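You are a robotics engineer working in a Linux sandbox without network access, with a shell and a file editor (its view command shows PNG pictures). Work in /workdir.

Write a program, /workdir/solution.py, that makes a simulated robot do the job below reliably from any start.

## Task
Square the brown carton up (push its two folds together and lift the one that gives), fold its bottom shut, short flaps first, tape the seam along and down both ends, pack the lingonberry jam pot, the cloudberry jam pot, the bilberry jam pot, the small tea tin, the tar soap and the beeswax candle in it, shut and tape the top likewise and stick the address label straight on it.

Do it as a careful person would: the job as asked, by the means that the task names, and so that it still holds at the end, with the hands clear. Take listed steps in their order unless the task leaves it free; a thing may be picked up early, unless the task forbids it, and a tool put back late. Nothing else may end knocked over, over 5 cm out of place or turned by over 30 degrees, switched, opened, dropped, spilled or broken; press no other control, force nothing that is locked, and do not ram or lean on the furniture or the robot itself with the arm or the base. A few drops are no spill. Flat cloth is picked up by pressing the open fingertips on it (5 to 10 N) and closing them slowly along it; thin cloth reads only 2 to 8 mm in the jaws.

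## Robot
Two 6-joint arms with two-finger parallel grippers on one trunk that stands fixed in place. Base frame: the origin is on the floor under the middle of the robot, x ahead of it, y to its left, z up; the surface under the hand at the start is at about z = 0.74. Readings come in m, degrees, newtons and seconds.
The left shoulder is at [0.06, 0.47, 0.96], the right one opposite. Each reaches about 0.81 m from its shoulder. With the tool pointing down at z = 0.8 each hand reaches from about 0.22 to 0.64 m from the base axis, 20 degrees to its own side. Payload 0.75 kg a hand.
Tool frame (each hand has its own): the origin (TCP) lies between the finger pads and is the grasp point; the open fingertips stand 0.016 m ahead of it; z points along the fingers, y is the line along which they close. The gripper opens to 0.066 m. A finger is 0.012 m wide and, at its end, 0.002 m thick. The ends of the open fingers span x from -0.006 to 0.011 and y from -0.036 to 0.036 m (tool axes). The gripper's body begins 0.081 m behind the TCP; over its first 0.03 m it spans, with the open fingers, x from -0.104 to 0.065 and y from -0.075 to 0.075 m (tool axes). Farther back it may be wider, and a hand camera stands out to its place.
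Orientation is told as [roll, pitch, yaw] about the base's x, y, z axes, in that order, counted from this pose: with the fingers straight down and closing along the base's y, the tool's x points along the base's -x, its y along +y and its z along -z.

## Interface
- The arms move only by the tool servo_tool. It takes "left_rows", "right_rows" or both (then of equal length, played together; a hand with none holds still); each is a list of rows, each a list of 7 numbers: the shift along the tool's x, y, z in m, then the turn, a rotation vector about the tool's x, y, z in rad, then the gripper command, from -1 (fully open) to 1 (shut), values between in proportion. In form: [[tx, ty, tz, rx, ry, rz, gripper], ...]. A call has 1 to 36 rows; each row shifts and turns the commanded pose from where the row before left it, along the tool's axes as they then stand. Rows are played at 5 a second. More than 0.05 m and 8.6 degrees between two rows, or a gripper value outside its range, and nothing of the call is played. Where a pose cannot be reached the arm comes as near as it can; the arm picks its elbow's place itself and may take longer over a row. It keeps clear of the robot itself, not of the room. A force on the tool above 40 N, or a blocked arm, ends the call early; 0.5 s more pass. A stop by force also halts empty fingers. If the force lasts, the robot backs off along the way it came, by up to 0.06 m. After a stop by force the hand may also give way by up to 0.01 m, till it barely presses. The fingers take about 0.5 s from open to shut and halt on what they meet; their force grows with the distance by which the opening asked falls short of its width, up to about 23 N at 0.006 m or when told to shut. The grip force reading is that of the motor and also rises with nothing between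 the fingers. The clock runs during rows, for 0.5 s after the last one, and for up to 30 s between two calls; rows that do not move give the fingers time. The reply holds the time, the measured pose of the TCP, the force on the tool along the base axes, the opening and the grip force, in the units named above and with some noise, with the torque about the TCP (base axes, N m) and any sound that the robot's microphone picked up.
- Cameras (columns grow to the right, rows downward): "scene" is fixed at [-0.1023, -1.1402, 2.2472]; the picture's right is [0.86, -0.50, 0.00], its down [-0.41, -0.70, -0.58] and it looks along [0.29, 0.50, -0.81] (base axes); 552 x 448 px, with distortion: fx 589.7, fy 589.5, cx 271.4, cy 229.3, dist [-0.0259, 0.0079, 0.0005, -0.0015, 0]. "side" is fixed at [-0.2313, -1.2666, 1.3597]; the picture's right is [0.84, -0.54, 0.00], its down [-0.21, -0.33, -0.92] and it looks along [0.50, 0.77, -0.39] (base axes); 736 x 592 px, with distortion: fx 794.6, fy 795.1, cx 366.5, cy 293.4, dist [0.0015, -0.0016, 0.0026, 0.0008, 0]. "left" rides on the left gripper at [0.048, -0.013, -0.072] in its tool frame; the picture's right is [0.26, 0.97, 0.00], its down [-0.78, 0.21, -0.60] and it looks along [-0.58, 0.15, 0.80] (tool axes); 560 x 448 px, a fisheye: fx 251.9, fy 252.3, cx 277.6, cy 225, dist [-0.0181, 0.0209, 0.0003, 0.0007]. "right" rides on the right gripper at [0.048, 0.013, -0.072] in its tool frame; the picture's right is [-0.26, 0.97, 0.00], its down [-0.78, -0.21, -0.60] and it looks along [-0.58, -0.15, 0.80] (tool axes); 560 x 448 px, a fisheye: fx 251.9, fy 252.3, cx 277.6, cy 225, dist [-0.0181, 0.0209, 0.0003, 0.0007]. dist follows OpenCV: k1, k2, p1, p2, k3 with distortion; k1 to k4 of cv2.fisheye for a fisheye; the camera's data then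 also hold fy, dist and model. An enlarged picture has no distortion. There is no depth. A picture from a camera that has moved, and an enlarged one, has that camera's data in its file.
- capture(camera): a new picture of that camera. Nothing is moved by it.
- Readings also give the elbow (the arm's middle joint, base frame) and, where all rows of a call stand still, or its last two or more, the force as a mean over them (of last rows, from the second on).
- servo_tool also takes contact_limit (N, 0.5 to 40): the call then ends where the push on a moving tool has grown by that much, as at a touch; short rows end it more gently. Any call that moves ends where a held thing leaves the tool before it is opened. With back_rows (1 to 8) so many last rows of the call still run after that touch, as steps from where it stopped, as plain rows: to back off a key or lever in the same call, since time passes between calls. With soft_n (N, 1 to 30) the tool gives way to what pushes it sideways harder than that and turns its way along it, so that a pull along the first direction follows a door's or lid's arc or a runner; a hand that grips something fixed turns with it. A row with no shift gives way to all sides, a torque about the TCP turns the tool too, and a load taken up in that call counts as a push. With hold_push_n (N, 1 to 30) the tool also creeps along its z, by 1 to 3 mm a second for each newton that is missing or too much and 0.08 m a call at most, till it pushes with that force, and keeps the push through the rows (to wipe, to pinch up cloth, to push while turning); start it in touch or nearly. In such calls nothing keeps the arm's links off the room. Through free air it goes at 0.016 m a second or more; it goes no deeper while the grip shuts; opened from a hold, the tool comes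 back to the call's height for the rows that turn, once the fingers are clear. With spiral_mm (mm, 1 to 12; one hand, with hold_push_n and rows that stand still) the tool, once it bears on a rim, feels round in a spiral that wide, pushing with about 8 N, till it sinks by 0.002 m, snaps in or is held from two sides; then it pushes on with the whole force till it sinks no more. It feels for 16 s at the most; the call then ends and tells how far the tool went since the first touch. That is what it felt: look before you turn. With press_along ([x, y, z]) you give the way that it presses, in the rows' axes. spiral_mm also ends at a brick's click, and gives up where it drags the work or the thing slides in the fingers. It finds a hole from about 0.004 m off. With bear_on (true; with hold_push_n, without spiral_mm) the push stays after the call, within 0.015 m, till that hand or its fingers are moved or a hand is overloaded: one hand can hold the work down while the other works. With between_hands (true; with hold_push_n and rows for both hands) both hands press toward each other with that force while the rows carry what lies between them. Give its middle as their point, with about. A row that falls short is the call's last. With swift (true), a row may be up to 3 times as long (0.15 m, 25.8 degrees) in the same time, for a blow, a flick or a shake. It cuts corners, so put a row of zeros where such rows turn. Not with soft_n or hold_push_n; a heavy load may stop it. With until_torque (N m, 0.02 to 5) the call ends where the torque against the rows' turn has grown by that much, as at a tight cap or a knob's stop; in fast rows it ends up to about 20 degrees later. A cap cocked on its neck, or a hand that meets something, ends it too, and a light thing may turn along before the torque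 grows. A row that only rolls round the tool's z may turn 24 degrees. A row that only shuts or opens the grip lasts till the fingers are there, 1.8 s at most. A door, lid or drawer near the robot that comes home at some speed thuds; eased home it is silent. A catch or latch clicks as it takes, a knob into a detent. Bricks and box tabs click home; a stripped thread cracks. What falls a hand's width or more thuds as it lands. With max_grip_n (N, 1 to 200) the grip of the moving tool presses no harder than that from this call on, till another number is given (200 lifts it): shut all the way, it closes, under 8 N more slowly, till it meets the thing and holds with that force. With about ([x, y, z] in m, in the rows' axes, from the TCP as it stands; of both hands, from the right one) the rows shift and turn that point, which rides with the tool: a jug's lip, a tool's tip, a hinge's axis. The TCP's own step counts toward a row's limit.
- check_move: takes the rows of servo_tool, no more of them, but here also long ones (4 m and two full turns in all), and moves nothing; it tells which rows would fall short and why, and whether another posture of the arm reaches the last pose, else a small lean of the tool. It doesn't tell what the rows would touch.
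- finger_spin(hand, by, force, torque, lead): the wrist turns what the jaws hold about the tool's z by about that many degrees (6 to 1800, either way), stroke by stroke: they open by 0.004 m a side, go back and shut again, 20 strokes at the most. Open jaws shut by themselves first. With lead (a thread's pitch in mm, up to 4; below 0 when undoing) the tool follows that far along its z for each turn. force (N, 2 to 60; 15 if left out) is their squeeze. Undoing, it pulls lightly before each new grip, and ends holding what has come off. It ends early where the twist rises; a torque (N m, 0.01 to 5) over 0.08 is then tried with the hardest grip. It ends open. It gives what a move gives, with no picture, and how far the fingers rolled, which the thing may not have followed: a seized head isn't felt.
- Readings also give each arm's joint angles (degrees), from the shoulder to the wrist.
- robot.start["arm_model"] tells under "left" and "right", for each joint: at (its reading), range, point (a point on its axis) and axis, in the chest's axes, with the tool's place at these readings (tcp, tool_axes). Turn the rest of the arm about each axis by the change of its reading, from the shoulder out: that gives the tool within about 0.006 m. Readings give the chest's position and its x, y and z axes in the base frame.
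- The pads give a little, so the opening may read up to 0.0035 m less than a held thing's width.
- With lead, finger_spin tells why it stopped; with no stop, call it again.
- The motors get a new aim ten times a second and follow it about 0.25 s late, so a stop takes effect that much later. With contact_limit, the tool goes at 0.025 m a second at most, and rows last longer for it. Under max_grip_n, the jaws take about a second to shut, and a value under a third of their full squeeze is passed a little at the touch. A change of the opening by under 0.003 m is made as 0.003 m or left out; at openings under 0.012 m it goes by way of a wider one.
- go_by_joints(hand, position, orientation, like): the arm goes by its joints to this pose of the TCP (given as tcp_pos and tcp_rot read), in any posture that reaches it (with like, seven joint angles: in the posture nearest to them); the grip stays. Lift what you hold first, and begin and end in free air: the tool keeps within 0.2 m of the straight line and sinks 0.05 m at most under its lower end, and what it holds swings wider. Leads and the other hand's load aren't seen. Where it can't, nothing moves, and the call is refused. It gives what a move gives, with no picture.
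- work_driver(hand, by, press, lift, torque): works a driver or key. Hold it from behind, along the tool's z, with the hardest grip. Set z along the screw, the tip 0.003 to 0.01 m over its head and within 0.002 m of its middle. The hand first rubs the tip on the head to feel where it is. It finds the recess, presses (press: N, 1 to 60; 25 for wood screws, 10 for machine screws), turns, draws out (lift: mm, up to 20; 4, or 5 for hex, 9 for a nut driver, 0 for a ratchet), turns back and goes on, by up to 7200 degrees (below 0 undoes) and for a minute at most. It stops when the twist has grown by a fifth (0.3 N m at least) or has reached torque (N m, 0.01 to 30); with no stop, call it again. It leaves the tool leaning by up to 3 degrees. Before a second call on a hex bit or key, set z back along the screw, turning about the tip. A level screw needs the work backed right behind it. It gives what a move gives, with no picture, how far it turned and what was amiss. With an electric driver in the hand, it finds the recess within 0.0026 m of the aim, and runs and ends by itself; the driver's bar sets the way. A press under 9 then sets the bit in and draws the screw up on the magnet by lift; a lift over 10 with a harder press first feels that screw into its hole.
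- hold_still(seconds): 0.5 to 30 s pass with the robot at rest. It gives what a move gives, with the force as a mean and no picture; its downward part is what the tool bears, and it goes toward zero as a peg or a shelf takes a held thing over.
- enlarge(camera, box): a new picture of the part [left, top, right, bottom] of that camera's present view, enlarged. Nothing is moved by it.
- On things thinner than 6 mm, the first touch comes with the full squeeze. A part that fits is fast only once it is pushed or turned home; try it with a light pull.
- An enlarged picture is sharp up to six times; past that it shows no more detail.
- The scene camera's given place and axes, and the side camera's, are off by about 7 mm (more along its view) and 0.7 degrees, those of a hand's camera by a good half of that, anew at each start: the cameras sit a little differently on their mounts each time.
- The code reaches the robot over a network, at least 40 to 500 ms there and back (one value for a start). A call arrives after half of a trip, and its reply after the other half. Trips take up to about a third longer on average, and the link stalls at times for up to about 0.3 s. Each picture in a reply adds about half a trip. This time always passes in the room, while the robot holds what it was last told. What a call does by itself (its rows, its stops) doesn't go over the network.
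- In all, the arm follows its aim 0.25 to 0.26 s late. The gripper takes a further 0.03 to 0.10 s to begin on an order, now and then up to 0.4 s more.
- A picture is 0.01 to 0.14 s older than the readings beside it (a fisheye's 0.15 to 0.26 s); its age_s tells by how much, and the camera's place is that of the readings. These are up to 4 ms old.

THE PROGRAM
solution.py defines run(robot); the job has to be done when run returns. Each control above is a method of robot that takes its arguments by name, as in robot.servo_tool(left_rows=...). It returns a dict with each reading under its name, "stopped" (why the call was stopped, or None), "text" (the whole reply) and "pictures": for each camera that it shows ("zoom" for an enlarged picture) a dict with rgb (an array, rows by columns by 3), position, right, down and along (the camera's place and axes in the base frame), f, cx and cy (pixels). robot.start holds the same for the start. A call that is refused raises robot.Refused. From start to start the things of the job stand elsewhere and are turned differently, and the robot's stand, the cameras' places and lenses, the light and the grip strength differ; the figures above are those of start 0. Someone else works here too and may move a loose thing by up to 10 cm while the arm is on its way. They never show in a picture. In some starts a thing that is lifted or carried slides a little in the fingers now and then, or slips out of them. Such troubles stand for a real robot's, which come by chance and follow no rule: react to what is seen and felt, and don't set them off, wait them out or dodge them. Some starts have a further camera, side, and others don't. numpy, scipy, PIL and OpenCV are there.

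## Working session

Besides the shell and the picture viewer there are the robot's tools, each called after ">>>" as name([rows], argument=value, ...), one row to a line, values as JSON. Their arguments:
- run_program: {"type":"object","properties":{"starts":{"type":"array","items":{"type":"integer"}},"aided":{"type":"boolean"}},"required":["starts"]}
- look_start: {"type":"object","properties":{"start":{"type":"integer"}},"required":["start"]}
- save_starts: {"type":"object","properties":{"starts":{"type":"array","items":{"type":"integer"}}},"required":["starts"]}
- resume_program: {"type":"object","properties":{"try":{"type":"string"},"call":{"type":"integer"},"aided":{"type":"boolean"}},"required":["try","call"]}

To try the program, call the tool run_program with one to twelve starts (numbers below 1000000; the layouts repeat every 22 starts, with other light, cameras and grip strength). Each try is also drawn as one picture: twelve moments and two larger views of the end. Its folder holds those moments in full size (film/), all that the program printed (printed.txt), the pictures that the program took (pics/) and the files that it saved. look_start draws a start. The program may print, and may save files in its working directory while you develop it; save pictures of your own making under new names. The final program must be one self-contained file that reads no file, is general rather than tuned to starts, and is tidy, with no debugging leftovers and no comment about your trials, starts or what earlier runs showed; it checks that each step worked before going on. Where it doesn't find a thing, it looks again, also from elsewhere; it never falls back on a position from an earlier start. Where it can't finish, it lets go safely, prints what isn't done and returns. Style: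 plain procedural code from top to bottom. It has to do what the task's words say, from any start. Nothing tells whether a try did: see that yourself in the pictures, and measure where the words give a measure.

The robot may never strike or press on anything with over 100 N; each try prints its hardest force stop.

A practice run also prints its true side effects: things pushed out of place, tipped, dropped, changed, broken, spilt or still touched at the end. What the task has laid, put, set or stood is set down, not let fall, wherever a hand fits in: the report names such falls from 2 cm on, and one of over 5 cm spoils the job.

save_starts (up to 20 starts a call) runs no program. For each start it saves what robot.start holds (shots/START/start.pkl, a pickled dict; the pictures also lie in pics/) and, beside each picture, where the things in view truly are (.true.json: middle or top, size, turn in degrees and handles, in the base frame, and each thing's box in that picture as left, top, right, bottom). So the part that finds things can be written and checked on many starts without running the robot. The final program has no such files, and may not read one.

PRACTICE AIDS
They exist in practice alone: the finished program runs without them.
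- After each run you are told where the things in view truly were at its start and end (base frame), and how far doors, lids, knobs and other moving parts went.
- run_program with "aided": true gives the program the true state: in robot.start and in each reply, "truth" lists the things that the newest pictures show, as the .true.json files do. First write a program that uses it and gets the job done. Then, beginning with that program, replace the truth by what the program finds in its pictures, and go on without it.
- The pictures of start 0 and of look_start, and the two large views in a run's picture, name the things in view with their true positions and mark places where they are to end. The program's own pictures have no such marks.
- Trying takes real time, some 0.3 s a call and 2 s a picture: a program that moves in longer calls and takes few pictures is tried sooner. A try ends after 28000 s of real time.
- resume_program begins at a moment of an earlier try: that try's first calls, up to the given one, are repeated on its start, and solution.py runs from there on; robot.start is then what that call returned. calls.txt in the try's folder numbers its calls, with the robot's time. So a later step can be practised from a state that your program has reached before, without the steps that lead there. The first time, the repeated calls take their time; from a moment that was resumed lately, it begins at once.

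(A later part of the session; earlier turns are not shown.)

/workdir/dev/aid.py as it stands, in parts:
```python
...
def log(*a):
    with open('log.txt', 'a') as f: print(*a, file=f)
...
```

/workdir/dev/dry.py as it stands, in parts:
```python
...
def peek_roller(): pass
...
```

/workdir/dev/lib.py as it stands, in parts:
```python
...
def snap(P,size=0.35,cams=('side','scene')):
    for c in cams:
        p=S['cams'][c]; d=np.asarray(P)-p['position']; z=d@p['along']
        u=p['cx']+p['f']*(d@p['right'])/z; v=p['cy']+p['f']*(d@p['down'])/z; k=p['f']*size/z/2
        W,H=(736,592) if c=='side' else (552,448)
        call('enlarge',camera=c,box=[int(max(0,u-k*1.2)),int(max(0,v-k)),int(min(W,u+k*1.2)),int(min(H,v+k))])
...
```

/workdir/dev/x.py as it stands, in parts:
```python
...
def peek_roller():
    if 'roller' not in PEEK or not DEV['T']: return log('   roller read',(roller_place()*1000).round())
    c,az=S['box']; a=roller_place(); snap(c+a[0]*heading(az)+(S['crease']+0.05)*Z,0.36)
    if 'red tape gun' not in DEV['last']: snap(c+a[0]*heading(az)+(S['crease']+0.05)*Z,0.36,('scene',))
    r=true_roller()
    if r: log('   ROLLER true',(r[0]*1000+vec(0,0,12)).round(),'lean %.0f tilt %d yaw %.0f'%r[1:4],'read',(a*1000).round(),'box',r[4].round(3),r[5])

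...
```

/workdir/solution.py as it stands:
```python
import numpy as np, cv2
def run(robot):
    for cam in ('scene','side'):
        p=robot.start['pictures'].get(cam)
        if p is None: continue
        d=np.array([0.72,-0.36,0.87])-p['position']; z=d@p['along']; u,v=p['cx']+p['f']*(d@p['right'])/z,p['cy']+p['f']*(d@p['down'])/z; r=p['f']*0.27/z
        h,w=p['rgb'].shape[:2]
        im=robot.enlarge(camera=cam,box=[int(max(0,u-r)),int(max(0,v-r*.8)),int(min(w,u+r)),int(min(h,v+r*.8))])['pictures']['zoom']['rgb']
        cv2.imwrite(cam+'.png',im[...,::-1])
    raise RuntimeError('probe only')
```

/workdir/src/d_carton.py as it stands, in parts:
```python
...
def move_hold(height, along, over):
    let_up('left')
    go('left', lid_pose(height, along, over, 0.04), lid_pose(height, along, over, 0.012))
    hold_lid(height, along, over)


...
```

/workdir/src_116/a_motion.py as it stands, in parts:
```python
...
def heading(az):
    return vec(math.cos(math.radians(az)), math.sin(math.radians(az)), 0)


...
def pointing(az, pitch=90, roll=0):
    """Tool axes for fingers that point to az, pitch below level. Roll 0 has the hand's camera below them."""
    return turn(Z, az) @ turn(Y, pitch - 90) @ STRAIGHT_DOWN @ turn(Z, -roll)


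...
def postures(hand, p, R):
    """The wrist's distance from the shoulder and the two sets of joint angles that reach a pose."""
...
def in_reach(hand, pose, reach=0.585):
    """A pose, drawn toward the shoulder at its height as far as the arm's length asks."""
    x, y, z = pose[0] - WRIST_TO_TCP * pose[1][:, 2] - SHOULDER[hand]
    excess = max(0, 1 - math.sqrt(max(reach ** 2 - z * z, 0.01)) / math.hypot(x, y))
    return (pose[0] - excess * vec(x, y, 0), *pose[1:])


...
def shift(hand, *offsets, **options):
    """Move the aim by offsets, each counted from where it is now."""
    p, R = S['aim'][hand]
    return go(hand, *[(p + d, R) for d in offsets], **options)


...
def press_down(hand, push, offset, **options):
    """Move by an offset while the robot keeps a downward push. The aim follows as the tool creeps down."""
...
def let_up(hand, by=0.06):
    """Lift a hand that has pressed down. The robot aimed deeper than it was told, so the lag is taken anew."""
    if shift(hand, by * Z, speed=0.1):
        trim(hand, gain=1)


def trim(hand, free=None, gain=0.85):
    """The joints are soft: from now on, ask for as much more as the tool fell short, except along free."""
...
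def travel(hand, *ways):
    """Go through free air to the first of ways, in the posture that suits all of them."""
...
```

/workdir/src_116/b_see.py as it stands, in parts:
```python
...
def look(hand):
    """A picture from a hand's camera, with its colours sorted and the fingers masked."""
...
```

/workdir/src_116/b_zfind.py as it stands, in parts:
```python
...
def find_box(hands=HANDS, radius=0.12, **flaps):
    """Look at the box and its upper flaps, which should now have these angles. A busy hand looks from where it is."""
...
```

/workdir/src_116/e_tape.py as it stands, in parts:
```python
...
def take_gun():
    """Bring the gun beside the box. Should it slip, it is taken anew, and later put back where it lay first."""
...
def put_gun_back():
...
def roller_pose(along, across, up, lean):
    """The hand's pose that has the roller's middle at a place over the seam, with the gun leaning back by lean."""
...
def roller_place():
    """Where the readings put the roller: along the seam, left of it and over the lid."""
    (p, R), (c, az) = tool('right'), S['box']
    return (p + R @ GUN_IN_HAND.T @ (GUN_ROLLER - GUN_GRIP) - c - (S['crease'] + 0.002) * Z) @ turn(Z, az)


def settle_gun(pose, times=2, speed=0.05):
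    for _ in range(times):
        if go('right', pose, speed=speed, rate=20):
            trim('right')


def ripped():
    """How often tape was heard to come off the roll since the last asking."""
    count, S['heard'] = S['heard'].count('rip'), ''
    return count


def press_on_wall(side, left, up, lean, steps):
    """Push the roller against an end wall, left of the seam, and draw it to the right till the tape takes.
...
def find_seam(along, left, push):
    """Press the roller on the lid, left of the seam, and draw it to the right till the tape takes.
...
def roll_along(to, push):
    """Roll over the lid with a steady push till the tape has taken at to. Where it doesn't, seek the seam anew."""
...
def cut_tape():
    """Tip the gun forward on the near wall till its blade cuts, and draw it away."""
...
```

```bash
cd /workdir; cat >> dev/exp.py <<'EOF'
def x_slide(side, lean, ups):
    e=heading(S['box'][1]); p,R=S['aim']['right']; z0=(p+R@GUN_IN_HAND.T@(GUN_ROLLER-GUN_GRIP))[2]-S['box'][0][2]-S['crease']-0.002
    for u in ups:
        go('right',(p+(u-z0)*Z,R),speed=0.03); h=S['heard']; n=ripped()
        log('   SLIDE',round(u*1000),(roller_place()*1000).round(),h)
        if n: peek_roller()
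        trim('right',free=e,gain=0.6)
    peek_roller()
def x_tape():
    mode=int(abs(S['robot'].start['right_force'][0])*10+abs(S['robot'].start['left_force'][1])*10+0.5)%2; log('MODE',mode)
    height, f = S['crease'], heading(S['box'][1] + 90); e=heading(S['box'][1])
    take_gun()
    lean = next(a for a in range(8, 60) if postures('right', *roller_pose(LONG + 0.02, 0, -0.02, a))[0] < 0.563)
    go('right', roller_pose(LONG + 0.02, -0.04, 0.07, lean + 8))
    settle_gun(roller_pose(LONG + 0.036, 0.008, 0.04, lean + 6), times=1, speed=0.1)
    for far,up in ([(0,-.044),(.032,-.044),(0,-.034),(.032,-.034),(0,-.02),(.032,-.02)] if mode else [(0,-.012),(.032,-.012),(0,-.02),(.032,-.02)]):
        ok=press_on_wall(1,0.008+far,up,lean,5); log('wall',1,ok,far,up)
        if ok: break
    peek_roller()
    x_slide(1,lean,np.arange(up+.004,0.0041,.004) if mode else np.r_[np.arange(up-.004,-.0481,-.004),np.arange(-.04,0.0041,.008)])
    wall, across, _ = roller_place()
    go('right', roller_pose(wall + 0.012, across, 0.004, 15), roller_pose(wall + 0.006, across, 0.034, 12), speed=0.04, rate=15)
    find_seam(0.082, across + 0.005, 4)
    peek_roller()
    roll_along(0.028, 4)
    move_hold(height, -0.04, -0.052)
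    roll_along(-0.07, 3)
    level=roller_place()[2]
    for k in range(12):
        press_down('right', 3, -0.006 * e, speed=0.04); h=S['heard']; n=ripped(); a=roller_place()
        log('   END',(a*1000).round(),h)
        if n: peek_roller()
        if a[2]<level-0.012: break
        trim('right', free=e, gain=0.4)
    peek_roller()
    along, across, _ = roller_place()
    let_up('right', 0.055)
    move_hold(height, -0.015, 0.005)
    go('right', roller_pose(-0.13, across, 0.04, 10), speed=0.05)
    S['cant'] = -8
    settle_gun(roller_pose(-LONG - 0.036, across + 0.012, 0.03, 61), times=1)
    for far,up in ([(0,0),(.032,0),(0,-.012),(.032,-.012)] if mode else [(0,-.03),(.032,-.03),(0,-.02),(.032,-.02),(0,-.012),(.032,-.012)]):
        ok=press_on_wall(-1,across+0.012+far,up,61,5); log('wall',-1,ok,far,up)
        if ok: break
    peek_roller()
    x_slide(-1,61,np.arange(up-.004,-.0321,-.004) if mode else np.r_[np.arange(up+.004,0.0041,.004),-.005,-.015])
    cut_tape()
    let_up('left', 0.08)
    shift('left', 0.05 * Z + 0.1 * f)
    go('right', roller_pose(-0.05, -0.2, 0.07, 10))
    put_gun_back()
    c,az=S['box']
    snap(c+height*Z-0.05*e,0.25,('scene','side'))
    find_box(**ALL_SHUT)
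    c,az=S['box']
    travel('right',(*in_reach('right',(c+0.2*e-0.1*f+(height+0.02)*Z,pointing(az+110))),OPEN)); look('right')
EOF
PEEK=roller python3 dev/mk.py 'survey;clear_work_area;square_up;stand_up;shut_flaps;x_tape'; python3 -m py_compile solution.py
```

```text
(no output)
```

>>> run_program(starts=[121,122,129,120,110,106], aided=true)

```text
start 121: the program ran to its end; ended at 759 s after 452 calls; force stops 0; side effects: none; picture: runs/118_start121/film.png
truly, at the start (base frame, m): brown carton middle [0.463, -0.125, 0.742], turned -96.0 degrees; lingonberry jam pot middle [0.582, 0.04, 0.771], turned -177.0 degrees; brown carton inside top [0.422, -0.121, 0.818], turned -96.0 degrees; cloudberry jam pot middle [0.36, 0.078, 0.771], turned 178.0 degrees; bilberry jam pot middle [0.352, 0.171, 0.771], turned 70.0 degrees; small tea tin middle [0.45, 0.185, 0.774], turned -1.0 degrees; tar soap middle [0.494, 0.282, 0.753], turned -86.0 degrees; beeswax candle middle [0.452, 0.042, 0.769], turned -46.0 degrees; address label middle [0.626, 0.159, 0.815], turned -93.0 degrees; brown carton left bottom flap middle [0.384, -0.087, 0.748], turned to 0.0 degrees (shut 90.0, open 0.0); brown carton front bottom flap middle [0.377, -0.117, 0.742], turned to 0.0 degrees (shut 90.0, open 0.0); brown carton back bottom flap middle [0.363, -0.266, 0.751], turned to 0.0 degrees (shut 90.0, open 0.0); brown carton left wall middle [0.466, -0.095, 0.748], turned to 2.0 degrees (shut 90.0, open 0.0); brown carton right bottom flap middle [0.364, -0.296, 0.744], turned to -0.0 degrees (shut 90.0, open 0.0); brown carton back wall middle [0.449, -0.274, 0.751], turned to 178.0 degrees (shut 90.0, open 0.0); brown carton right wall middle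 [0.446, -0.305, 0.744], turned to 2.0 degrees (shut 90.0, open 0.0)
truly, at the end (base frame, m): brown carton middle [0.336, -0.042, 0.864], turned 178.0 degrees; lingonberry jam pot middle [0.582, 0.04, 0.771], turned -177.0 degrees; brown carton inside top [0.334, -0.118, 0.906], turned 178.0 degrees; cloudberry jam pot middle [0.466, -0.63, 0.771], turned -122.0 degrees; bilberry jam pot middle [0.39, 0.264, 0.771], turned 55.0 degrees; small tea tin middle [0.361, -0.604, 0.774], turned -20.0 degrees; tar soap middle [0.494, 0.282, 0.753], turned -86.0 degrees; beeswax candle middle [0.578, -0.637, 0.769], turned -45.0 degrees; address label middle [0.626, 0.159, 0.815], turned -93.0 degrees; brown carton left wall middle [0.437, -0.122, 0.864], turned to 87.4 degrees (shut 90.0, open 0.0); brown carton left bottom flap middle [0.399, -0.119, 0.908], turned to 90.0 degrees (shut 90.0, open 0.0); brown carton left top flap middle [0.437, -0.122, 0.782], turned to -0.0 degrees (shut 90.0, open 0.0); brown carton back bottom flap middle [0.326, -0.157, 0.912], turned to 90.3 degrees (shut 90.0, open 0.0); brown carton back wall middle [0.325, -0.195, 0.864], turned to 92.6 degrees (shut 90.0, open 0.0); brown carton front bottom flap middle [0.335, -0.08, 0.912], turned to 90.3 degrees (shut 90.0, open 0.0); brown carton back top flap middle [0.325, -0.193, 0.778], turned to 3.3 degrees (shut 90.0, open 0.0)
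truly, parts that move: brown carton left bottom flap turns from 90 (shut) to 0 (open) degrees: 0 at the start, 0 to 105 on the way, 90 at the end; brown carton front bottom flap turns from 90 (shut) to 0 (open) degrees: 0 at the start, -1.3 to 90.3 on the way, 90.3 at the end; brown carton back bottom flap turns from 90 (shut) to 0 (open) degrees: 0 at the start, -7.2 to 90.3 on the way, 90.3 at the end; brown carton left wall turns from 90 (shut) to 0 (open) degrees: 2 at the start, 2 to 100.5 on the way, 87.4 at the end; brown carton right bottom flap turns from 90 (shut) to 0 (open) degrees: -0 at the start, -0.6 to 111.5 on the way, 90 at the end; brown carton back wall turns from 90 (shut) to 0 (open) degrees: 178 at the start, 45 to 178 on the way, 92.6 at the end; brown carton right wall turns from 90 (shut) to 0 (open) degrees: 2 at the start, 2 to 135 on the way, 87.4 at the end; brown carton right top flap turns from 90 (shut) to 0 (open) degrees: -0 at the start, -0.1 to -0 on the way, -0.1 at the end

start 122: the program ran to its end; ended at 972 s after 538 calls; force stops 0; side effects: none; picture: runs/118_start122/film.png
truly, at the start (base frame, m): brown carton middle [0.496, -0.14, 0.742], turned -109.0 degrees; lingonberry jam pot middle [0.539, 0.046, 0.771], turned 123.0 degrees; brown carton inside top [0.456, -0.126, 0.818], turned -109.0 degrees; cloudberry jam pot middle [0.525, 0.288, 0.771], turned 69.0 degrees; bilberry jam pot middle [0.454, 0.052, 0.771], turned -130.0 degrees; small tea tin middle [0.648, 0.26, 0.774], turned -132.0 degrees; tar soap middle [0.534, 0.144, 0.753], turned 32.0 degrees; beeswax candle middle [0.381, 0.239, 0.769], turned 56.0 degrees; address label middle [0.655, 0.13, 0.815], turned -90.0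 degrees; brown carton left bottom flap middle [0.428, -0.085, 0.748], turned to 0.0 degrees (shut 90.0, open 0.0); brown carton front bottom flap middle [0.415, -0.112, 0.742], turned to 0.0 degrees (shut 90.0, open 0.0); brown carton back bottom flap middle [0.365, -0.253, 0.751], turned to 0.0 degrees (shut 90.0, open 0.0); brown carton right bottom flap middle [0.359, -0.283, 0.744], turned to -0.0 degrees (shut 90.0, open 0.0); brown carton left wall middle [0.506, -0.112, 0.748], turned to 2.0 degrees (shut 90.0, open 0.0); brown carton back wall middle [0.447, -0.282, 0.751], turned to 178.0 degrees (shut 90.0, open 0.0); brown carton right wall middle [0.437, -0.31, 0.744], turned to 2.0 degrees (shut 90.0, open 0.0)
truly, at the end (base frame, m): brown carton middle [0.382, -0.028, 0.864], turned 179.0 degrees; lingonberry jam pot middle [0.507, -0.713, 0.771], turned 138.0 degrees; brown carton inside top [0.381, -0.105, 0.906], turned 179.0 degrees; cloudberry jam pot middle [0.525, 0.288, 0.771], turned 69.0 degrees; bilberry jam pot middle [0.593, -0.661, 0.771], turned -115.0 degrees; small tea tin middle [0.648, 0.26, 0.774], turned -132.0 degrees; tar soap middle [0.429, 0.359, 0.753], turned 44.0 degrees; beeswax candle middle [0.397, 0.256, 0.769], turned 72.0 degrees; address label middle [0.655, 0.13, 0.815], turned -90.0 degrees; brown carton left wall middle [0.485, -0.106, 0.864], turned to 87.5 degrees (shut 90.0, open 0.0); brown carton left bottom flap middle [0.447, -0.104, 0.908], turned to 90.0 degrees (shut 90.0, open 0.0); brown carton back wall middle [0.374, -0.181, 0.864], turned to 92.5 degrees (shut 90.0, open 0.0); brown carton left top flap middle [0.485, -0.106, 0.782], turned to -0.0 degrees (shut 90.0, open 0.0); brown carton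 back bottom flap middle [0.374, -0.143, 0.912], turned to 90.2 degrees (shut 90.0, open 0.0); brown carton front bottom flap middle [0.382, -0.066, 0.912], turned to 90.3 degrees (shut 90.0, open 0.0); brown carton back top flap middle [0.374, -0.18, 0.778], turned to 1.8 degrees (shut 90.0, open 0.0)
truly, parts that move: brown carton left bottom flap turns from 90 (shut) to 0 (open) degrees: 0 at the start, 0 to 106.5 on the way, 90 at the end; brown carton front bottom flap turns from 90 (shut) to 0 (open) degrees: 0 at the start, 0 to 90.3 on the way, 90.3 at the end; brown carton back bottom flap turns from 90 (shut) to 0 (open) degrees: 0 at the start, -5.4 to 90.3 on the way, 90.2 at the end; brown carton right bottom flap turns from 90 (shut) to 0 (open) degrees: -0 at the start, -0 to 111.3 on the way, 90 at the end; brown carton left wall turns from 90 (shut) to 0 (open) degrees: 2 at the start, 2 to 100.8 on the way, 87.5 at the end; brown carton back wall turns from 90 (shut) to 0 (open) degrees: 178 at the start, 45 to 178 on the way, 92.5 at the end; brown carton right wall turns from 90 (shut) to 0 (open) degrees: 2 at the start, 2 to 135 on the way, 87.5 at the end; brown carton right top flap turns from 90 (shut) to 0 (open) degrees: -0 at the start, -0.1 to -0 on the way, -0 at the end

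start 129: the program ran to its end; ended at 772 s after 414 calls; force stops 2, the hardest at 40 N; side effects: none; picture: runs/118_start129/film.png
truly, at the start (base frame, m): brown carton middle [0.529, -0.319, 0.742], turned -105.0 degrees; lingonberry jam pot middle [0.477, -0.13, 0.771], turned -88.0 degrees; brown carton inside top [0.489, -0.308, 0.818], turned -105.0 degrees; cloudberry jam pot middle [0.302, 0.094, 0.771], turned -23.0 degrees; bilberry jam pot middle [0.36, -0.067, 0.771], turned -125.0 degrees; small tea tin middle [0.446, 0.027, 0.774], turned 123.0 degrees; tar soap middle [0.271, -0.003, 0.753], turned 175.0 degrees; beeswax candle middle [0.581, 0.095, 0.769], turned 163.0 degrees; address label middle [0.573, -0.021, 0.815], turned -95.0 degrees; brown carton left bottom flap middle [0.458, -0.268, 0.748], turned to 0.0 degrees (shut 90.0, open 0.0); label feeder middle [0.599, -0.023, 0.777], turned -95.0 degrees; brown carton front bottom flap middle [0.446, -0.296, 0.742], turned to 0.0 degrees (shut 90.0, open 0.0); brown carton back bottom flap middle [0.407, -0.441, 0.751], turned to 0.0 degrees (shut 90.0, open 0.0); brown carton left wall middle [0.537, -0.29, 0.748], turned to 2.0 degrees (shut 90.0, open 0.0); brown carton right bottom flap middle [0.403, -0.471, 0.744], turned to -0.0 degrees (shut 90.0, open 0.0); brown carton back wall middle [0.49, -0.464, 0.751], turned to 178.0 degrees (shut 90.0, open 0.0)
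truly, at the end (base frame, m): brown carton middle [0.337, -0.046, 0.864], turned 176.0 degrees; lingonberry jam pot middle [0.531, -0.804, 0.771], turned -118.0 degrees; brown carton inside top [0.332, -0.123, 0.906], turned 176.0 degrees; cloudberry jam pot middle [0.293, -0.616, 0.771], turned -7.0 degrees; bilberry jam pot middle [0.392, -0.911, 0.771], turned -140.0 degrees; small tea tin middle [0.45, -0.834, 0.774], turned 139.0 degrees; tar soap middle [0.303, -0.855, 0.753], turned -149.0 degrees; beeswax candle middle [0.581, 0.095, 0.769], turned 163.0 degrees; address label middle [0.573, -0.021, 0.815], turned -95.0 degrees; brown carton left wall middle [0.435, -0.13, 0.864], turned to 87.4 degrees (shut 90.0, open 0.0); brown carton left bottom flap middle [0.397, -0.126, 0.908], turned to 89.9 degrees (shut 90.0, open 0.0); brown carton left top flap middle [0.435, -0.13, 0.782], turned to 0.0 degrees (shut 90.0, open 0.0); brown carton back bottom flap middle [0.323, -0.161, 0.912], turned to 90.2 degrees (shut 90.0, open 0.0); brown carton back wall middle [0.32, -0.199, 0.864], turned to 92.6 degrees (shut 90.0, open 0.0); brown carton front bottom flap middle [0.334, -0.085, 0.912], turned to 90.0 degrees (shut 90.0, open 0.0); brown carton back top flap middle [0.32, -0.198, 0.778], turned to 2.1 degrees (shut 90.0, open 0.0)
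truly, parts that move: brown carton left bottom flap turns from 90 (shut) to 0 (open) degrees: 0 at the start, 0 to 106.4 on the way, 89.9 at the end; brown carton front bottom flap turns from 90 (shut) to 0 (open) degrees: 0 at the start, -1.4 to 90.3 on the way, 90 at the end; brown carton back bottom flap turns from 90 (shut) to 0 (open) degrees: 0 at the start, -4.7 to 90.3 on the way, 90.2 at the end; brown carton left wall turns from 90 (shut) to 0 (open) degrees: 2 at the start, 2 to 135 on the way, 87.4 at the end; brown carton right bottom flap turns from 90 (shut) to 0 (open) degrees: -0 at the start, -0.1 to 110.2 on the way, 89.9 at the end; brown carton back wall turns from 90 (shut) to 0 (open) degrees: 178 at the start, 45 to 178 on the way, 92.6 at the end; brown carton back top flap turns from 90 (shut) to 0 (open) degrees: 0 at the start, -2.8 to 2.1 on the way, 2.1 at the end; brown carton right wall turns from 90 (shut) to 0 (open) degrees: 2 at the start, 2 to 90.4 on the way, 87.4 at the end

start 120: the program ran to its end; ended at 727 s after 437 calls; force stops 0; side effects: none; picture: runs/118_start120/film.png
truly, at the start (base frame, m): brown carton middle [0.468, -0.327, 0.742], turned -92.0 degrees; lingonberry jam pot middle [0.441, -0.063, 0.771], turned 91.0 degrees; brown carton inside top [0.426, -0.326, 0.818], turned -92.0 degrees; cloudberry jam pot middle [0.511, -0.127, 0.771], turned -101.0 degrees; bilberry jam pot middle [0.44, 0.072, 0.771], turned 144.0 degrees; small tea tin middle [0.35, -0.033, 0.774], turned 145.0 degrees; tar soap middle [0.348, -0.129, 0.753], turned -102.0 degrees; beeswax candle middle [0.351, 0.092, 0.769], turned -152.0 degrees; address label middle [0.618, -0.112, 0.815],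 turned -84.0 degrees; brown carton left bottom flap middle [0.387, -0.294, 0.748], turned to 0.0 degrees (shut 90.0, open 0.0); brown carton front bottom flap middle [0.382, -0.324, 0.742], turned to 0.0 degrees (shut 90.0, open 0.0); brown carton back bottom flap middle [0.377, -0.474, 0.751], turned to 0.0 degrees (shut 90.0, open 0.0); label feeder middle [0.643, -0.109, 0.777], turned -84.0 degrees; brown carton left wall middle [0.469, -0.297, 0.748], turned to 2.0 degrees (shut 90.0, open 0.0); brown carton right bottom flap middle [0.38, -0.504, 0.744], turned to -0.0 degrees (shut 90.0, open 0.0); brown carton back wall middle [0.464, -0.477, 0.751], turned to 178.0 degrees (shut 90.0, open 0.0)
truly, at the end (base frame, m): brown carton middle [0.317, -0.051, 0.864], turned 179.0 degrees; lingonberry jam pot middle [0.291, -0.861, 0.771], turned 106.0 degrees; brown carton inside top [0.316, -0.128, 0.906], turned 179.0 degrees; cloudberry jam pot middle [0.415, -0.89, 0.771], turned -102.0 degrees; bilberry jam pot middle [0.519, 0.114, 0.771], turned 160.0 degrees; small tea tin middle [0.474, -0.81, 0.774], turned -140.0 degrees; tar soap middle [0.333, -0.958, 0.753], turned -106.0 degrees; beeswax candle middle [0.376, -0.795, 0.769], turned -136.0 degrees; address label middle [0.618, -0.112, 0.815], turned -84.0 degrees; brown carton left wall middle [0.419, -0.13, 0.864], turned to 87.5 degrees (shut 90.0, open 0.0); brown carton left bottom flap middle [0.381, -0.128, 0.908], turned to 90.0 degrees (shut 90.0, open 0.0); brown carton left top flap middle [0.419, -0.13, 0.782], turned to 0.0 degrees (shut 90.0, open 0.0); brown carton back bottom flap middle [0.308, -0.166, 0.912], turned to 90.3 degrees (shut 90.0, open 0.0); brown carton back wall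 middle [0.308, -0.204, 0.864], turned to 92.5 degrees (shut 90.0, open 0.0); brown carton front bottom flap middle [0.317, -0.089, 0.912], turned to 90.3 degrees (shut 90.0, open 0.0); label feeder middle [0.643, -0.109, 0.777], turned -84.0 degrees
truly, parts that move: brown carton left bottom flap turns from 90 (shut) to 0 (open) degrees: 0 at the start, 0 to 102.2 on the way, 90 at the end; brown carton front bottom flap turns from 90 (shut) to 0 (open) degrees: 0 at the start, -1.6 to 90.3 on the way, 90.3 at the end; brown carton back bottom flap turns from 90 (shut) to 0 (open) degrees: 0 at the start, -3.9 to 90.3 on the way, 90.3 at the end; brown carton left wall turns from 90 (shut) to 0 (open) degrees: 2 at the start, 2 to 99.4 on the way, 87.5 at the end; brown carton right bottom flap turns from 90 (shut) to 0 (open) degrees: -0 at the start, -0 to 106.9 on the way, 90 at the end; brown carton back wall turns from 90 (shut) to 0 (open) degrees: 178 at the start, 45 to 178 on the way, 92.5 at the end; brown carton right wall turns from 90 (shut) to 0 (open) degrees: 2 at the start, 2 to 135 on the way, 87.5 at the end; brown carton back top flap turns from 90 (shut) to 0 (open) degrees: 0 at the start, -4.2 to 1.9 on the way, 1.9 at the end

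start 110: the program ran to its end; ended at 880 s after 494 calls; force stops 0; side effects: none; picture: runs/118_start110/film.png
truly, at the start (base frame, m): brown carton middle [0.508, -0.404, 0.742], turned -84.0 degrees; lingonberry jam pot middle [0.489, -0.037, 0.771], turned 61.0 degrees; brown carton inside top [0.466, -0.408, 0.818], turned -84.0 degrees; cloudberry jam pot middle [0.441, 0.077, 0.771], turned 95.0 degrees; bilberry jam pot middle [0.554, -0.177, 0.771], turned 4.0 degrees; small tea tin middle [0.429, -0.203, 0.774], turned 118.0 degrees; tar soap middle [0.326, 0.108, 0.753], turned 143.0 degrees; beeswax candle middle [0.387, -0.046, 0.769], turned 60.0 degrees; address label middle [0.599, -0.046, 0.815], turned -94.0 degrees; brown carton left bottom flap middle [0.423, -0.383, 0.748], turned to 0.0 degrees (shut 90.0, open 0.0); brown carton front bottom flap middle [0.422, -0.413, 0.742], turned to 0.0 degrees (shut 90.0, open 0.0); brown carton left wall middle [0.505, -0.374, 0.748], turned to 2.0 degrees (shut 90.0, open 0.0); brown carton back bottom flap middle [0.437, -0.562, 0.751], turned to 0.0 degrees (shut 90.0, open 0.0); brown carton right bottom flap middle [0.444, -0.592, 0.744], turned to -0.0 degrees (shut 90.0, open 0.0); brown carton back wall middle [0.523, -0.553, 0.751], turned to 178.0 degrees (shut 90.0, open 0.0); brown carton left top flap middle [0.587, -0.366, 0.748], turned to 0.0 degrees (shut 90.0, open 0.0)
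truly, at the end (base frame, m): brown carton middle [0.326, -0.047, 0.864], turned 179.0 degrees; lingonberry jam pot middle [0.352, -0.918, 0.771], turned 46.0 degrees; brown carton inside top [0.325, -0.123, 0.906], turned 179.0 degrees; cloudberry jam pot middle [0.535, 0.105, 0.771], turned 110.0 degrees; bilberry jam pot middle [0.319, -0.709, 0.771], turned 19.0 degrees; small tea tin middle [0.303, -0.847, 0.774], turned 177.0 degrees; tar soap middle [0.463, -0.884, 0.753], turned 33.0 degrees; beeswax candle middle [0.305, -0.623, 0.769], turned 66.0 degrees; address label middle [0.599, -0.046, 0.815], turned -94.0 degrees; brown carton left wall middle [0.428, -0.126, 0.864], turned to 87.4 degrees (shut 90.0, open 0.0); brown carton left bottom flap middle [0.39, -0.123, 0.908], turned to 89.8 degrees (shut 90.0, open 0.0); brown carton left top flap middle [0.428, -0.126, 0.782], turned to 0.0 degrees (shut 90.0, open 0.0); brown carton back bottom flap middle [0.317, -0.162, 0.912], turned to 90.1 degrees (shut 90.0, open 0.0); brown carton back wall middle [0.317, -0.2, 0.864], turned to 92.6 degrees (shut 90.0, open 0.0); brown carton front bottom flap middle [0.326, -0.085, 0.912], turned to 90.1 degrees (shut 90.0, open 0.0); brown carton back top flap middle [0.317, -0.199, 0.778], turned to 2.0 degrees (shut 90.0, open 0.0)
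truly, parts that move: brown carton left bottom flap turns from 90 (shut) to 0 (open) degrees: 0 at the start, 0 to 107.1 on the way, 89.8 at the end; brown carton front bottom flap turns from 90 (shut) to 0 (open) degrees: 0 at the start, -2.1 to 90.3 on the way, 90.1 at the end; brown carton left wall turns from 90 (shut) to 0 (open) degrees: 2 at the start, 2 to 135 on the way, 87.4 at the end; brown carton back bottom flap turns from 90 (shut) to 0 (open) degrees: 0 at the start, -5.6 to 90.3 on the way, 90.1 at the end; brown carton right bottom flap turns from 90 (shut) to 0 (open) degrees: -0 at the start, -0 to 111 on the way, 89.8 at the end; brown carton back wall turns from 90 (shut) to 0 (open) degrees: 178 at the start, 45 to 178 on the way, 92.6 at the end; brown carton left top flap turns from 90 (shut) to 0 (open) degrees: 0 at the start, 0 to 0 on the way, 0 at the end; brown carton back top flap turns from 90 (shut) to 0 (open) degrees: 0 at the start, -2.9 to 2 on the way, 2 at the end

start 106: the program ran to its end; ended at 809 s after 446 calls; force stops 0; side effects: none; picture: runs/118_start106/film.png
truly, at the start (base frame, m): lingonberry jam pot middle [0.42, 0.288, 0.771], turned 4.0 degrees; brown carton inside top [0.458, -0.125, 0.818], turned -90.0 degrees; cloudberry jam pot middle [0.563, 0.017, 0.771], turned -25.0 degrees; bilberry jam pot middle [0.456, 0.163, 0.771], turned 16.0 degrees; small tea tin middle [0.453, 0.034, 0.774], turned 106.0 degrees; tar soap middle [0.547, 0.107, 0.753], turned 64.0 degrees; beeswax candle middle [0.331, 0.109, 0.769], turned 136.0 degrees; address label middle [0.655, 0.13, 0.815], turned -90.0 degrees; brown carton left bottom flap middle [0.418, -0.095, 0.748], turned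 to 0.0 degrees (shut 90.0, open 0.0); brown carton front bottom flap middle [0.414, -0.125, 0.742], turned to 0.0 degrees (shut 90.0, open 0.0); brown carton back bottom flap middle [0.414, -0.275, 0.751], turned to 0.0 degrees (shut 90.0, open 0.0); brown carton left wall middle [0.5, -0.095, 0.748], turned to 2.0 degrees (shut 90.0, open 0.0); brown carton right bottom flap middle [0.417, -0.305, 0.744], turned to -0.0 degrees (shut 90.0, open 0.0); brown carton back wall middle [0.5, -0.275, 0.751], turned to 178.0 degrees (shut 90.0, open 0.0); brown carton right wall middle [0.5, -0.305, 0.744], turned to 2.0 degrees (shut 90.0, open 0.0); label feeder middle [0.681, 0.13, 0.777], turned -90.0 degrees
truly, at the end (base frame, m): brown carton middle [0.376, -0.023, 0.864], turned -180.0 degrees; lingonberry jam pot middle [0.42, 0.288, 0.771], turned 4.0 degrees; brown carton inside top [0.376, -0.1, 0.906], turned -180.0 degrees; cloudberry jam pot middle [0.537, -0.722, 0.771], turned -40.0 degrees; bilberry jam pot middle [0.567, 0.287, 0.771], turned 31.0 degrees; small tea tin middle [0.606, -0.649, 0.774], turned 106.0 degrees; tar soap middle [0.502, 0.369, 0.753], turned 50.0 degrees; beeswax candle middle [0.458, -0.661, 0.769], turned 138.0 degrees; address label middle [0.655, 0.13, 0.815], turned -90.0 degrees; brown carton left wall middle [0.48, -0.1, 0.864], turned to 87.4 degrees (shut 90.0, open 0.0); brown carton left bottom flap middle [0.442, -0.098, 0.908], turned to 90.0 degrees (shut 90.0, open 0.0); brown carton back wall middle [0.37, -0.177, 0.864], turned to 92.6 degrees (shut 90.0, open 0.0); brown carton left top flap middle [0.48, -0.1, 0.782], turned to 0.3 degrees (shut 90.0, open 0.0); brown carton back bottom flap middle [0.37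, -0.139, 0.912], turned to 90.3 degrees (shut 90.0, open 0.0); brown carton front bottom flap middle [0.376, -0.062, 0.912], turned to 90.3 degrees (shut 90.0, open 0.0); brown carton back top flap middle [0.37, -0.176, 0.778], turned to 2.0 degrees (shut 90.0, open 0.0)
truly, parts that move: brown carton left bottom flap turns from 90 (shut) to 0 (open) degrees: 0 at the start, 0 to 105 on the way, 90 at the end; brown carton front bottom flap turns from 90 (shut) to 0 (open) degrees: 0 at the start, -1.5 to 90.3 on the way, 90.3 at the end; brown carton back bottom flap turns from 90 (shut) to 0 (open) degrees: 0 at the start, -7.5 to 90.3 on the way, 90.3 at the end; brown carton left wall turns from 90 (shut) to 0 (open) degrees: 2 at the start, 2 to 99.4 on the way, 87.4 at the end; brown carton right bottom flap turns from 90 (shut) to 0 (open) degrees: -0 at the start, -0.1 to 109.6 on the way, 90 at the end; brown carton back wall turns from 90 (shut) to 0 (open) degrees: 178 at the start, 45 to 178 on the way, 92.6 at the end; brown carton right wall turns from 90 (shut) to 0 (open) degrees: 2 at the start, 2 to 135 on the way, 87.4 at the end; brown carton right top flap turns from 90 (shut) to 0 (open) degrees: -0 at the start, -0 to -0 on the way, 0 at the end
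```

```bash
cd /workdir; for s in 121 122 129 120 110 106; do echo "#### $s"; awk '/==== *x_tape/{n++} n==1' runs/118_start$s/log.txt | grep -E '^MODE|^wall|ROLLER|SLIDE.*(rip|snap)|END|top found|^cut|GAVE|stopped|snap' | sed -E 's/ box .*//; s/ +/ /g; s/\. / /g; s/\.\]/]/g; s/ROLLER true/T/; s/heard: //; s/lean //; s/tilt //; s/yaw //' | cut -c1-70 | tr '\n' '|'; echo; done
```

```text
#### 121
MODE 1| T [145 -10 -41] 8 96 5 read [144 9 -43]|wall 1 True 0 -0.044| T [120 -13 -41] 14 95 5 read [ 98 6 -43]| SLIDE -32 [ 95 7 -34] rip| T [120 -12 -33] 13 95 4 read [ 95 7 -34]| T [117 -8 7] 14 96 3 read [91 9 6]| T [105 -4 11] 15 95 6 read [87 18 8]| top found 0 [88 16 8]| T [105 -3 10] 15 96 5 read [88 16 8]| T [103 -12 11] 19 95 7 read [82 6 7]| T [84 21 13] 15 96 4 read [68 42 11]| top found 2 [69 32 12]| END [-77 22 11] | END [-85 22 11] rip| T [-70 4 13] 14 96 3 read [-85 22 11]| END [-92 21 11] | END [-100 20 11] rip| T [-86 0 12] 13 95 4 read [-100 20 11]| END [-107 22 11] | END [-113 20 11] | END [-120 20 11] | END [-132 17 4] | END [-138 16 -5] | T [-123 -2 -4] 12 94 3 read [-138 16 -5]| T [-138 14 12] 62 84 7 read [-143 28 1]| T [-76 13 12] 62 84 7 read [-81 28 1]| T [-76 13 12] 62 84 7 read [-81 28 1]|[398] !! ['snap']|wall -1 False 0 0| T [-137 46 10] 62 84 7 read [-142 61 -1]| T [-104 48 10] 60 84 8 read [-106 65 4]|wall -1 True 0.032 0| T [-74 4 13] 62 84 5 read [-73 17 6]| SLIDE -16 [-77 26 -11] rip| T [-65 2 12] 67 83 4 read [-77 26 -11]| T [-60 -34 16] 72 69 -2 read [-79 25 -33]|[431] !! ['snap']|cut low True|cut True|
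#### 122
MODE 0| T [145 -62 -5] 8 80 1 read [142 8 -16]| T [117 -63 -0] 12 80 4 read [ 90 6 -11]| T [109 -99 1] 11 80 4 read [ 81 -30 -9]|wall 1 False 0 -0.012| T [161 -33 -3] 11 80 4 read [146 40 -13]| T [118 -31 0] 13 80 5 read [ 87 37 -10]| T [114 -66 2] 13 80 7 read [79 1 -7]|wall 1 False 0.032 -0.012| T [159 -62 -10] 11 81 5 read [143 9 -18]| T [117 -62 -9] 13 81 7 read [ 83 5 -19]| T [113 -96 -12] 13 81 7 read [ 73 -32 -20]|wall 1 False 0 -0.02| T [161 -27 -13] 11 81 6 read [143 40 -22]| T [120 -25 -9] 13 81 5 read [ 87 38 -18]| T [117 -59 -9] 14 81 8 read [ 78 3 -18]|wall 1 False 0.032 -0.02| T [164 -61 -11] 11 82 5 read [144 4 -18]| T [166 -60 8] 11 82 6 read [148 5 1]| T [109 -62 9] 15 81 8 read [93 4 0]| T [ 82 -31 14] 13 82 6 read [69 37 6]| T [ 74 -51 14] 13 82 4 read [63 16 6]| T [70 -6 13] 12 82 6 read [60 63 7]| top found 0 [59 61 6]| T [69 -8 14] 12 82 6 read [59 61 6]| T [ 26 -14 13] 12 81 4 read [16 54 5]| T [46 13 14] 12 81 4 read [37 82 6]| top found 0 [37 80 6]| END [-86 76 5] | END [-93 76 5] rip| T [-85 4 14] 11 80 5 read [-93 76 5]| END [-98 76 5] | END [-103 75 5] | END [-118 74 0] | END [-125 74 -8] | T [-118 1 1] 10 79 5 read [-125 74 -8]| T [-144 26 -10] 64 73 -4 read [-142 86 -29]| T [-120 29 -25] 58 75 -4 read [-111 90 -34]|wall -1 True 0 -0.03| T [-121 12 -28] 57 76 -6 read [-108 76 -35]| SLIDE -18 [-102 69 -24] rip| T [-122 2 -21] 56 77 -9 read [-102 69 -24]| SLIDE -2 [-70 62 14] rip| T [-85 -10 35] 68 78 -15 read [-70 62 14]| T [-92 2 13] 63 81 -14 read [-80 74 -1]|cut low False|cut False|[517] !! ['snap']|cut low True|cut True|
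#### 129
MODE 0| T [145 11 -11] 8 100 1 read [141 8 -13]|wall 1 True 0 -0.012| T [121 5 -9] 12 99 3 read [108 5 -11]| SLIDE -28 [105 7 -22] rip| T [121 2 -21] 12 98 4 read [105 7 -22]| SLIDE -44 [101 9 -43] rip| T [121 3 -42] 13 97 4 read [101 9 -43]| SLIDE -32 [100 6 -40] rip| T [123 2 -39] 13 97 2 read [100 6 -40]| SLIDE -8 [ 99 9 -12] rip| T [121 3 -11] 13 97 1 read [ 99 9 -12]| T [117 5 2] 12 97 4 read [95 13 2]| T [88 11 14] 10 97 3 read [84 21 14]| top found 0 [84 20 14]| T [89 9 14] 11 97 3 read [84 20 14]| END [-89 13 13] | END [-94 13 13] rip| T [-90 3 13] 10 96 2 read [-94 13 13]| END [-101 13 13] | END [-108 13 13] | END [-121 9 5] | END [-126 8 -5] | T [-121 -3 -5] 9 94 3 read [-126 8 -5]| T [-140 18 -24] 60 85 6 read [-144 21 -29]|wall -1 True 0 -0.03| T [-120 13 -44] 53 88 2 read [-109 19 -32]| SLIDE -22 [-108 18 -26] rip| T [-121 9 -41] 53 88 0 read [-108 18 -26]| SLIDE -5 [-106 22 4] rip| T [-120 11 -12] 53 89 -0 read [-106 22 4]| SLIDE -15 [-105 21 -9] rip| T [-122 9 -26] 52 90 -2 read [-105 21 -9]| T [-122 9 -26] 52 90 -2 read [-105 21 -9]|[392] !! ['snap']|cut low True|cut True|
#### 120
MODE 1| T [147 14 -39] 8 101 5 read [144 10 -42]|wall 1 True 0 -0.044| T [122 9 -39] 10 101 3 read [115 5 -43]| SLIDE -24 [110 9 -23] rip| T [122 12 -20] 11 101 3 read [110 9 -23]| T [116 15 6] 10 101 1 read [103 11 3]| T [88 23 15] 11 102 3 read [83 19 11]| top found 3 [84 7 12]| T [88 15 15] 11 104 1 read [84 7 12]| END [-79 -4 11] | END [-87 -4 11] | END [-93 -5 11] rip| T [-88 6 14] 10 102 0 read [-93 -5 11]| END [-98 -5 11] | END [-103 -4 11] | END [-109 -3 11] | END [-121 -7 3] | END [-126 -9 -7] | T [-121 -1 -4] 9 100 2 read [-126 -9 -7]| T [-137 11 5] 59 89 10 read [-142 2 1]| T [-118 17 4] 57 90 11 read [-118 8 3]| T [-119 -26 4] 58 90 7 read [-109 -36 5]|wall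 -1 False 0 0| T [-149 45 -2] 58 89 7 read [-142 35 -2]| T [-110 48 6] 58 90 8 read [-105 40 4]|wall -1 True 0.032 0| T [-79 11 13] 62 88 6 read [-77 2 7]| SLIDE -24 [-77 9 -15] rip| T [-65 11 12] 69 85 7 read [-77 9 -15]| T [-59 -5 14] 72 75 7 read [-79 6 -28]|cut low False|[416] !! ['snap']|cut True|
#### 110
MODE 0| T [147 4 -9] 9 99 1 read [145 9 -12]| T [120 -1 -9] 12 97 2 read [ 97 7 -11]| T [117 -39 -8] 12 97 2 read [ 90 -31 -10]|wall 1 False 0 -0.012| T [152 27 -10] 10 97 1 read [144 39 -12]| T [121 31 -8] 14 97 2 read [ 94 40 -10]| T [117 1 -8] 14 99 -0 read [87 4 -9]|wall 1 False 0.032 -0.012| T [153 -1 -19] 10 98 2 read [145 8 -18]| T [119 -1 -18] 14 97 0 read [ 90 8 -18]| T [118 -38 -19] 14 97 2 read [ 85 -31 -18]|wall 1 False 0 -0.02| T [153 33 -21] 10 98 0 read [144 41 -20]| T [122 30 -22] 14 97 2 read [ 93 38 -21]| T [120 -5 -20] 14 97 2 read [ 86 3 -18]|wall 1 False 0.032 -0.02| T [155 -2 -23] 9 98 0 read [145 5 -20]| T [159 -7 -5] 9 97 1 read [150 3 -1]| T [90 0 13] 12 98 2 read [83 11 17]| top found 0 [82 10 17]| T [89 -1 13] 12 98 4 read [82 10 17]| END [-81 3 18] | END [-87 4 18] | END [-95 3 18] rip| T [-89 -5 14] 11 97 2 read [-95 3 18]| END [-100 3 18] | END [-106 3 18] | END [-120 0 12] | END [-126 -1 2] | T [-122 -9 -3] 9 96 0 read [-126 -1 2]| T [-138 12 -30] 60 86 6 read [-144 11 -30]|wall -1 True 0 -0.03| T [-122 6 -52] 52 90 0 read [-111 14 -32]| SLIDE -14 [-106 11 -14] rip| T [-122 -2 -38] 51 90 -2 read [-106 11 -14]| T [-121 -0 -34] 51 91 -3 read [-104 12 -9]|cut low False|cut False|[472] !! ['snap']|cut low True|cut True|
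#### 106
MODE 1| T [142 2 -44] 8 99 3 read [142 6 -48]| T [122 3 -39] 12 99 2 read [101 7 -42]| T [120 -29 -39] 13 100 1 read [ 93 -29 -42]|wall 1 False 0 -0.044| T [149 36 -44] 9 100 -0 read [145 40 -46]| T [123 31 -43] 13 99 2 read [100 39 -44]| T [120 -2 -39] 13 100 -0 read [ 92 2 -40]|wall 1 False 0.032 -0.044| T [148 -2 -33] 8 99 -0 read [143 8 -33]|wall 1 True 0 -0.034| T [120 -3 -35] 12 99 0 read [101 5 -34]| T [118 1 0] 11 99 0 read [93 10 1]|[358] !! ['snap, rip']| T [88 10 14] 11 100 -1 read [84 19 15]| top found 0 [83 17 16]| T [87 7 13] 11 100 3 read [83 17 16]| END [-79 11 16] | END [-84 11 15] | END [-90 10 15] rip| T [-87 7 13] 11 99 2 read [-90 10 15]| END [-96 10 15] | END [-103 10 15] | END [-110 10 15] | END [-122 5 5] | END [-127 5 -5] | T [-123 4 -6] 9 98 1 read [-127 5 -5]| T [-140 17 3] 60 87 7 read [-143 17 1]| T [-110 22 6] 60 87 9 read [-113 23 4]|wall -1 True 0 0| T [-77 -7 12] 64 86 5 read [-82 -8 5]| SLIDE -20 [-85 4 -15] rip| T [-66 -9 13] 70 82 4 read [-85 4 -15]| T [-61 -24 13] 73 73 4 read [-87 3 -31]|cut low False|[426] !! ['snap']|cut True|
```

```bash
cd /workdir; ls runs/118_start110/pics | tail -14 | tr '\n' ' '; cat > /tmp/a.py <<'EOF'
import cv2,glob,numpy as np
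rows=[]
for s in (121,122,129,120,110,106):
    F=sorted(glob.glob(f'/workdir/runs/118_start{s}/pics/*.png')+glob.glob(f'/workdir/runs/118_start{s}/pics/*.jpg'))
    z=[f for f in F if 'zoom' in f]; r=[f for f in F if 'right' in f]
    print(s,[f.split('/')[-1] for f in F[-8:]])
EOF
python3 /tmp/a.py; grep -n -B3 -A2 'stopped' runs/118_start129/log.txt | cut -c1-220 | tail -30
```

```text
508_zoom.json 508_zoom.png 515_zoom.json 515_zoom.png 531_zoom.json 531_zoom.png 532_zoom.json 532_zoom.png 536_left.json 536_left.png 538_right.json 538_right.png 542_right.json 542_right.png 121 ['466_zoom.png', '471_zoom.png', '476_zoom.png', '488_zoom.png', '489_zoom.png', '493_left.png', '495_right.png', '499_right.png']
122 ['555_zoom.png', '560_zoom.png', '564_zoom.png', '580_zoom.png', '581_zoom.png', '585_left.png', '587_right.png', '590_right.png']
129 ['432_zoom.png', '434_zoom.png', '435_zoom.png', '448_zoom.png', '449_zoom.png', '453_left.png', '455_right.png', '460_right.png']
120 ['447_zoom.png', '454_zoom.png', '457_zoom.png', '470_zoom.png', '471_zoom.png', '475_left.png', '477_right.png', '481_right.png']
110 ['502_zoom.png', '508_zoom.png', '515_zoom.png', '531_zoom.png', '532_zoom.png', '536_left.png', '538_right.png', '542_right.png']
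106 ['462_zoom.png', '468_zoom.png', '472_zoom.png', '485_zoom.png', '486_zoom.png', '490_left.png', '492_right.png', '495_right.png']
152-[144] t278 feel:1444 r p [ 0.2   -0.217  0.746] e [-2 -3  0] [0 0 0] b [1 1 0] F [-3 -4  9] gap 66 j [  48   31  122 -154  -51   25]
153-[145] t279 feel:1444 r p [ 0.199 -0.216  0.745] e [-2 -3  3] [0 0 1] b [1 1 0] F [-6 -9 22] gap 66 j [  48   31  122 -153  -51   25]
154-[146] t281 place_carton:1566 r p [ 0.2   -0.216  0.749] e [-1 -3 -1] [-1  0  0] b [1 1 0] F [-2 -4  3] gap 66 j [  48   30  122 -154  -51   26]
155:[147] !! ['stopped in row 5 (right hand): the force on the tool passed its limit at 40 N (the readings are from after the stop); the commanded pose is now the me']
156-[147] t283 place_carton:1568 r p [ 0.203 -0.215  0.75 ] e [0 0 0] [0 0 0] b [0 0 0] F [3 4 1] gap 66 j [  48   33  118 -156  -58   26]
157:[148] !! ['stopped in row 5 (right hand): the force on the tool passed its limit at 40 N (the readings are from after the stop); the commanded pose is now the me']
158-[148] t285 place_carton:1568 r p [ 0.203 -0.214  0.75 ] e [0 0 0] [0 0 0] b [0 0 0] F [ 0  2 -2] gap 66 j [  48   33  117 -156  -58   26]
159-[149] t287 place_carton:1570 r p [ 0.244 -0.219  0.867] e [-3 -4 -7] [-1  1  0] b [0 0 0] F [ 0  1 -6] gap 66 j [  43   16  114 -162  -74   34]
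```

```bash
cd /workdir; cat > /tmp/a.py <<'EOF'
import cv2,glob,numpy as np
cols=[]
for s in (121,122,129,120,110,106):
    F=sorted(glob.glob(f'/workdir/runs/118_start{s}/pics/*.png'))
    z=[f for f in F if 'zoom' in f]; r=[f for f in F if 'right' in f]
    a=cv2.resize(cv2.imread(z[-1]),(400,320),interpolation=cv2.INTER_AREA); b=cv2.imread(r[-1])[0:320,0:400]
    im=np.vstack([a,b]); im=(255*(im/255.)**0.7).astype(np.uint8); cv2.putText(im,str(s),(5,20),0,.7,(0,255,255),2); cols.append(im)
cv2.imwrite('/tmp/m.png',np.vstack([np.hstack(cols[:3]),np.hstack(cols[3:])]))
EOF
python3 /tmp/a.py; sed -n '140,152p' runs/118_start129/log.txt | cut -c1-170; grep -n -A32 'def place_carton' src/d_carton.py
```

```text
   flat None 0
[134] t261 travel:306 r p [ 0.26 -0.42  0.87] e [ 1  0 -4] [0 1 0] b [ 5 -1  2] F [ 1 -1  0] gap 66 j [   5    3  132 -171  -74   15]
[135] t265 T look_at:905 r p [ 0.348 -0.262  1.024] e [-2 -2 -6] [-1  1  0] b [0 0 0] F [-5 -4 -4] gap 66 j [37 -1 98 -2 82 35]
   flat [  0.343  -0.177 -79.444] 0.96
  ERR find_carton +2,+1,+0.6 wall 2/None at [ 0.343 -0.177] -79 cpu 0
[137] t270 T place_carton:1559 r p [ 0.202 -0.213  0.853] e [ 0  0 -1] [0 0 0] b [0 0 0] F [-1 -2  2] gap 66 j [  48   13  121 -158  -67   35]
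[138] t272 touch_down:1455 r p [ 0.2   -0.214  0.781] e [-1 -1  0] [0 0 0] b [0 0 0] F [1 2 4] gap 66 j [  49   24  122 -156  -56   30]
[139] t273 feel:1444 r p [ 0.2   -0.216  0.766] e [-1 -2 -1] [0 0 0] b [1 1 0] F [-1 -1  4] gap 66 j [  48   27  122 -155  -54   28]
[140] t274 feel:1444 r p [ 0.2   -0.216  0.762] e [-2 -3  0] [0 0 0] b [1 1 0] F [-3 -4  4] gap 66 j [  48   28  122 -155  -53   27]
[141] t275 feel:1444 r p [ 0.2   -0.216  0.757] e [-2 -3 -1] [0 1 0] b [1 1 0] F [-4 -4  4] gap 66 j [  48   29  122 -154  -53   27]
[142] t276 feel:1444 r p [ 0.2   -0.216  0.753] e [-2 -3 -2] [0 0 0] b [1 1 0] F [-4 -5  4] gap 66 j [  48   30  122 -154  -52   27]
[143] t277 feel:1444 r p [ 0.2   -0.217  0.749] e [-1 -3 -1] [0 0 0] b [1 1 0] F [-3 -3  4] gap 66 j [  48   30  122 -154  -51   26]
[144] t278 feel:1444 r p [ 0.2   -0.217  0.746] e [-2 -3  0] [0 0 0] b [1 1 0] F [-3 -4  9] gap 66 j [  48   31  122 -154  -51   25]
129:def place_carton():
130-    """Push the flat carton to where both hands reach its folds."""
131-    S['pushes'] = edge_pushes()
132-    for _ in range(14):
133-        find_carton()
134-        O, az = S['carton']
135-        miss = misplacement(O + 0.075 * heading(az), az)
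136-        push = best_push(O + 0.075 * heading(az), az) if miss > 0.024 else None
137-        if push is None:
138-            break
139-        (above, first, last), middle, az = push
140-        S['carton'] = (middle - 0.075 * heading(az), az)
141-        travel('right', above, first, last)
142-        level = touch_down('right', first) + 0.004
143-        if level < -0.007:  # beyond the table's edge there is nothing to feel, so the carton's top has to tell
144-            go('right', raised(first, 0.045))
145-            level = touch_down('right', (first[0] + 0.09 * unit(last[0] - first[0]) + 0.008 * Z, *first[1:])) + 0.004
146-            shift('right', 0.035 * Z)
147-            go('right', raised(first, level + 0.03), rest=0)
148-        go('right', raised(first, level + 0.015), raised(first, level), speed=0.08)
149-        for _ in range(2):
150-            if go('right', raised(last, level), speed=0.07):
151-                trim('right')
152-        go('right', (last[0] + 0.015 * unit(first[0] - last[0]) + 0.02 * Z, last[1]), raised(last, 0.12))
153-    if miss > 0.05:
154-        raise GiveUp('the carton could not be brought within reach')
155-
156-
157-def pop_open(height):
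158-    """Push the two folds together and lift the right one till the carton gives.
159-
160-    It gives only where the fingertips' corners meet the folds near their creases."""
161-    O, az = S['carton']
```

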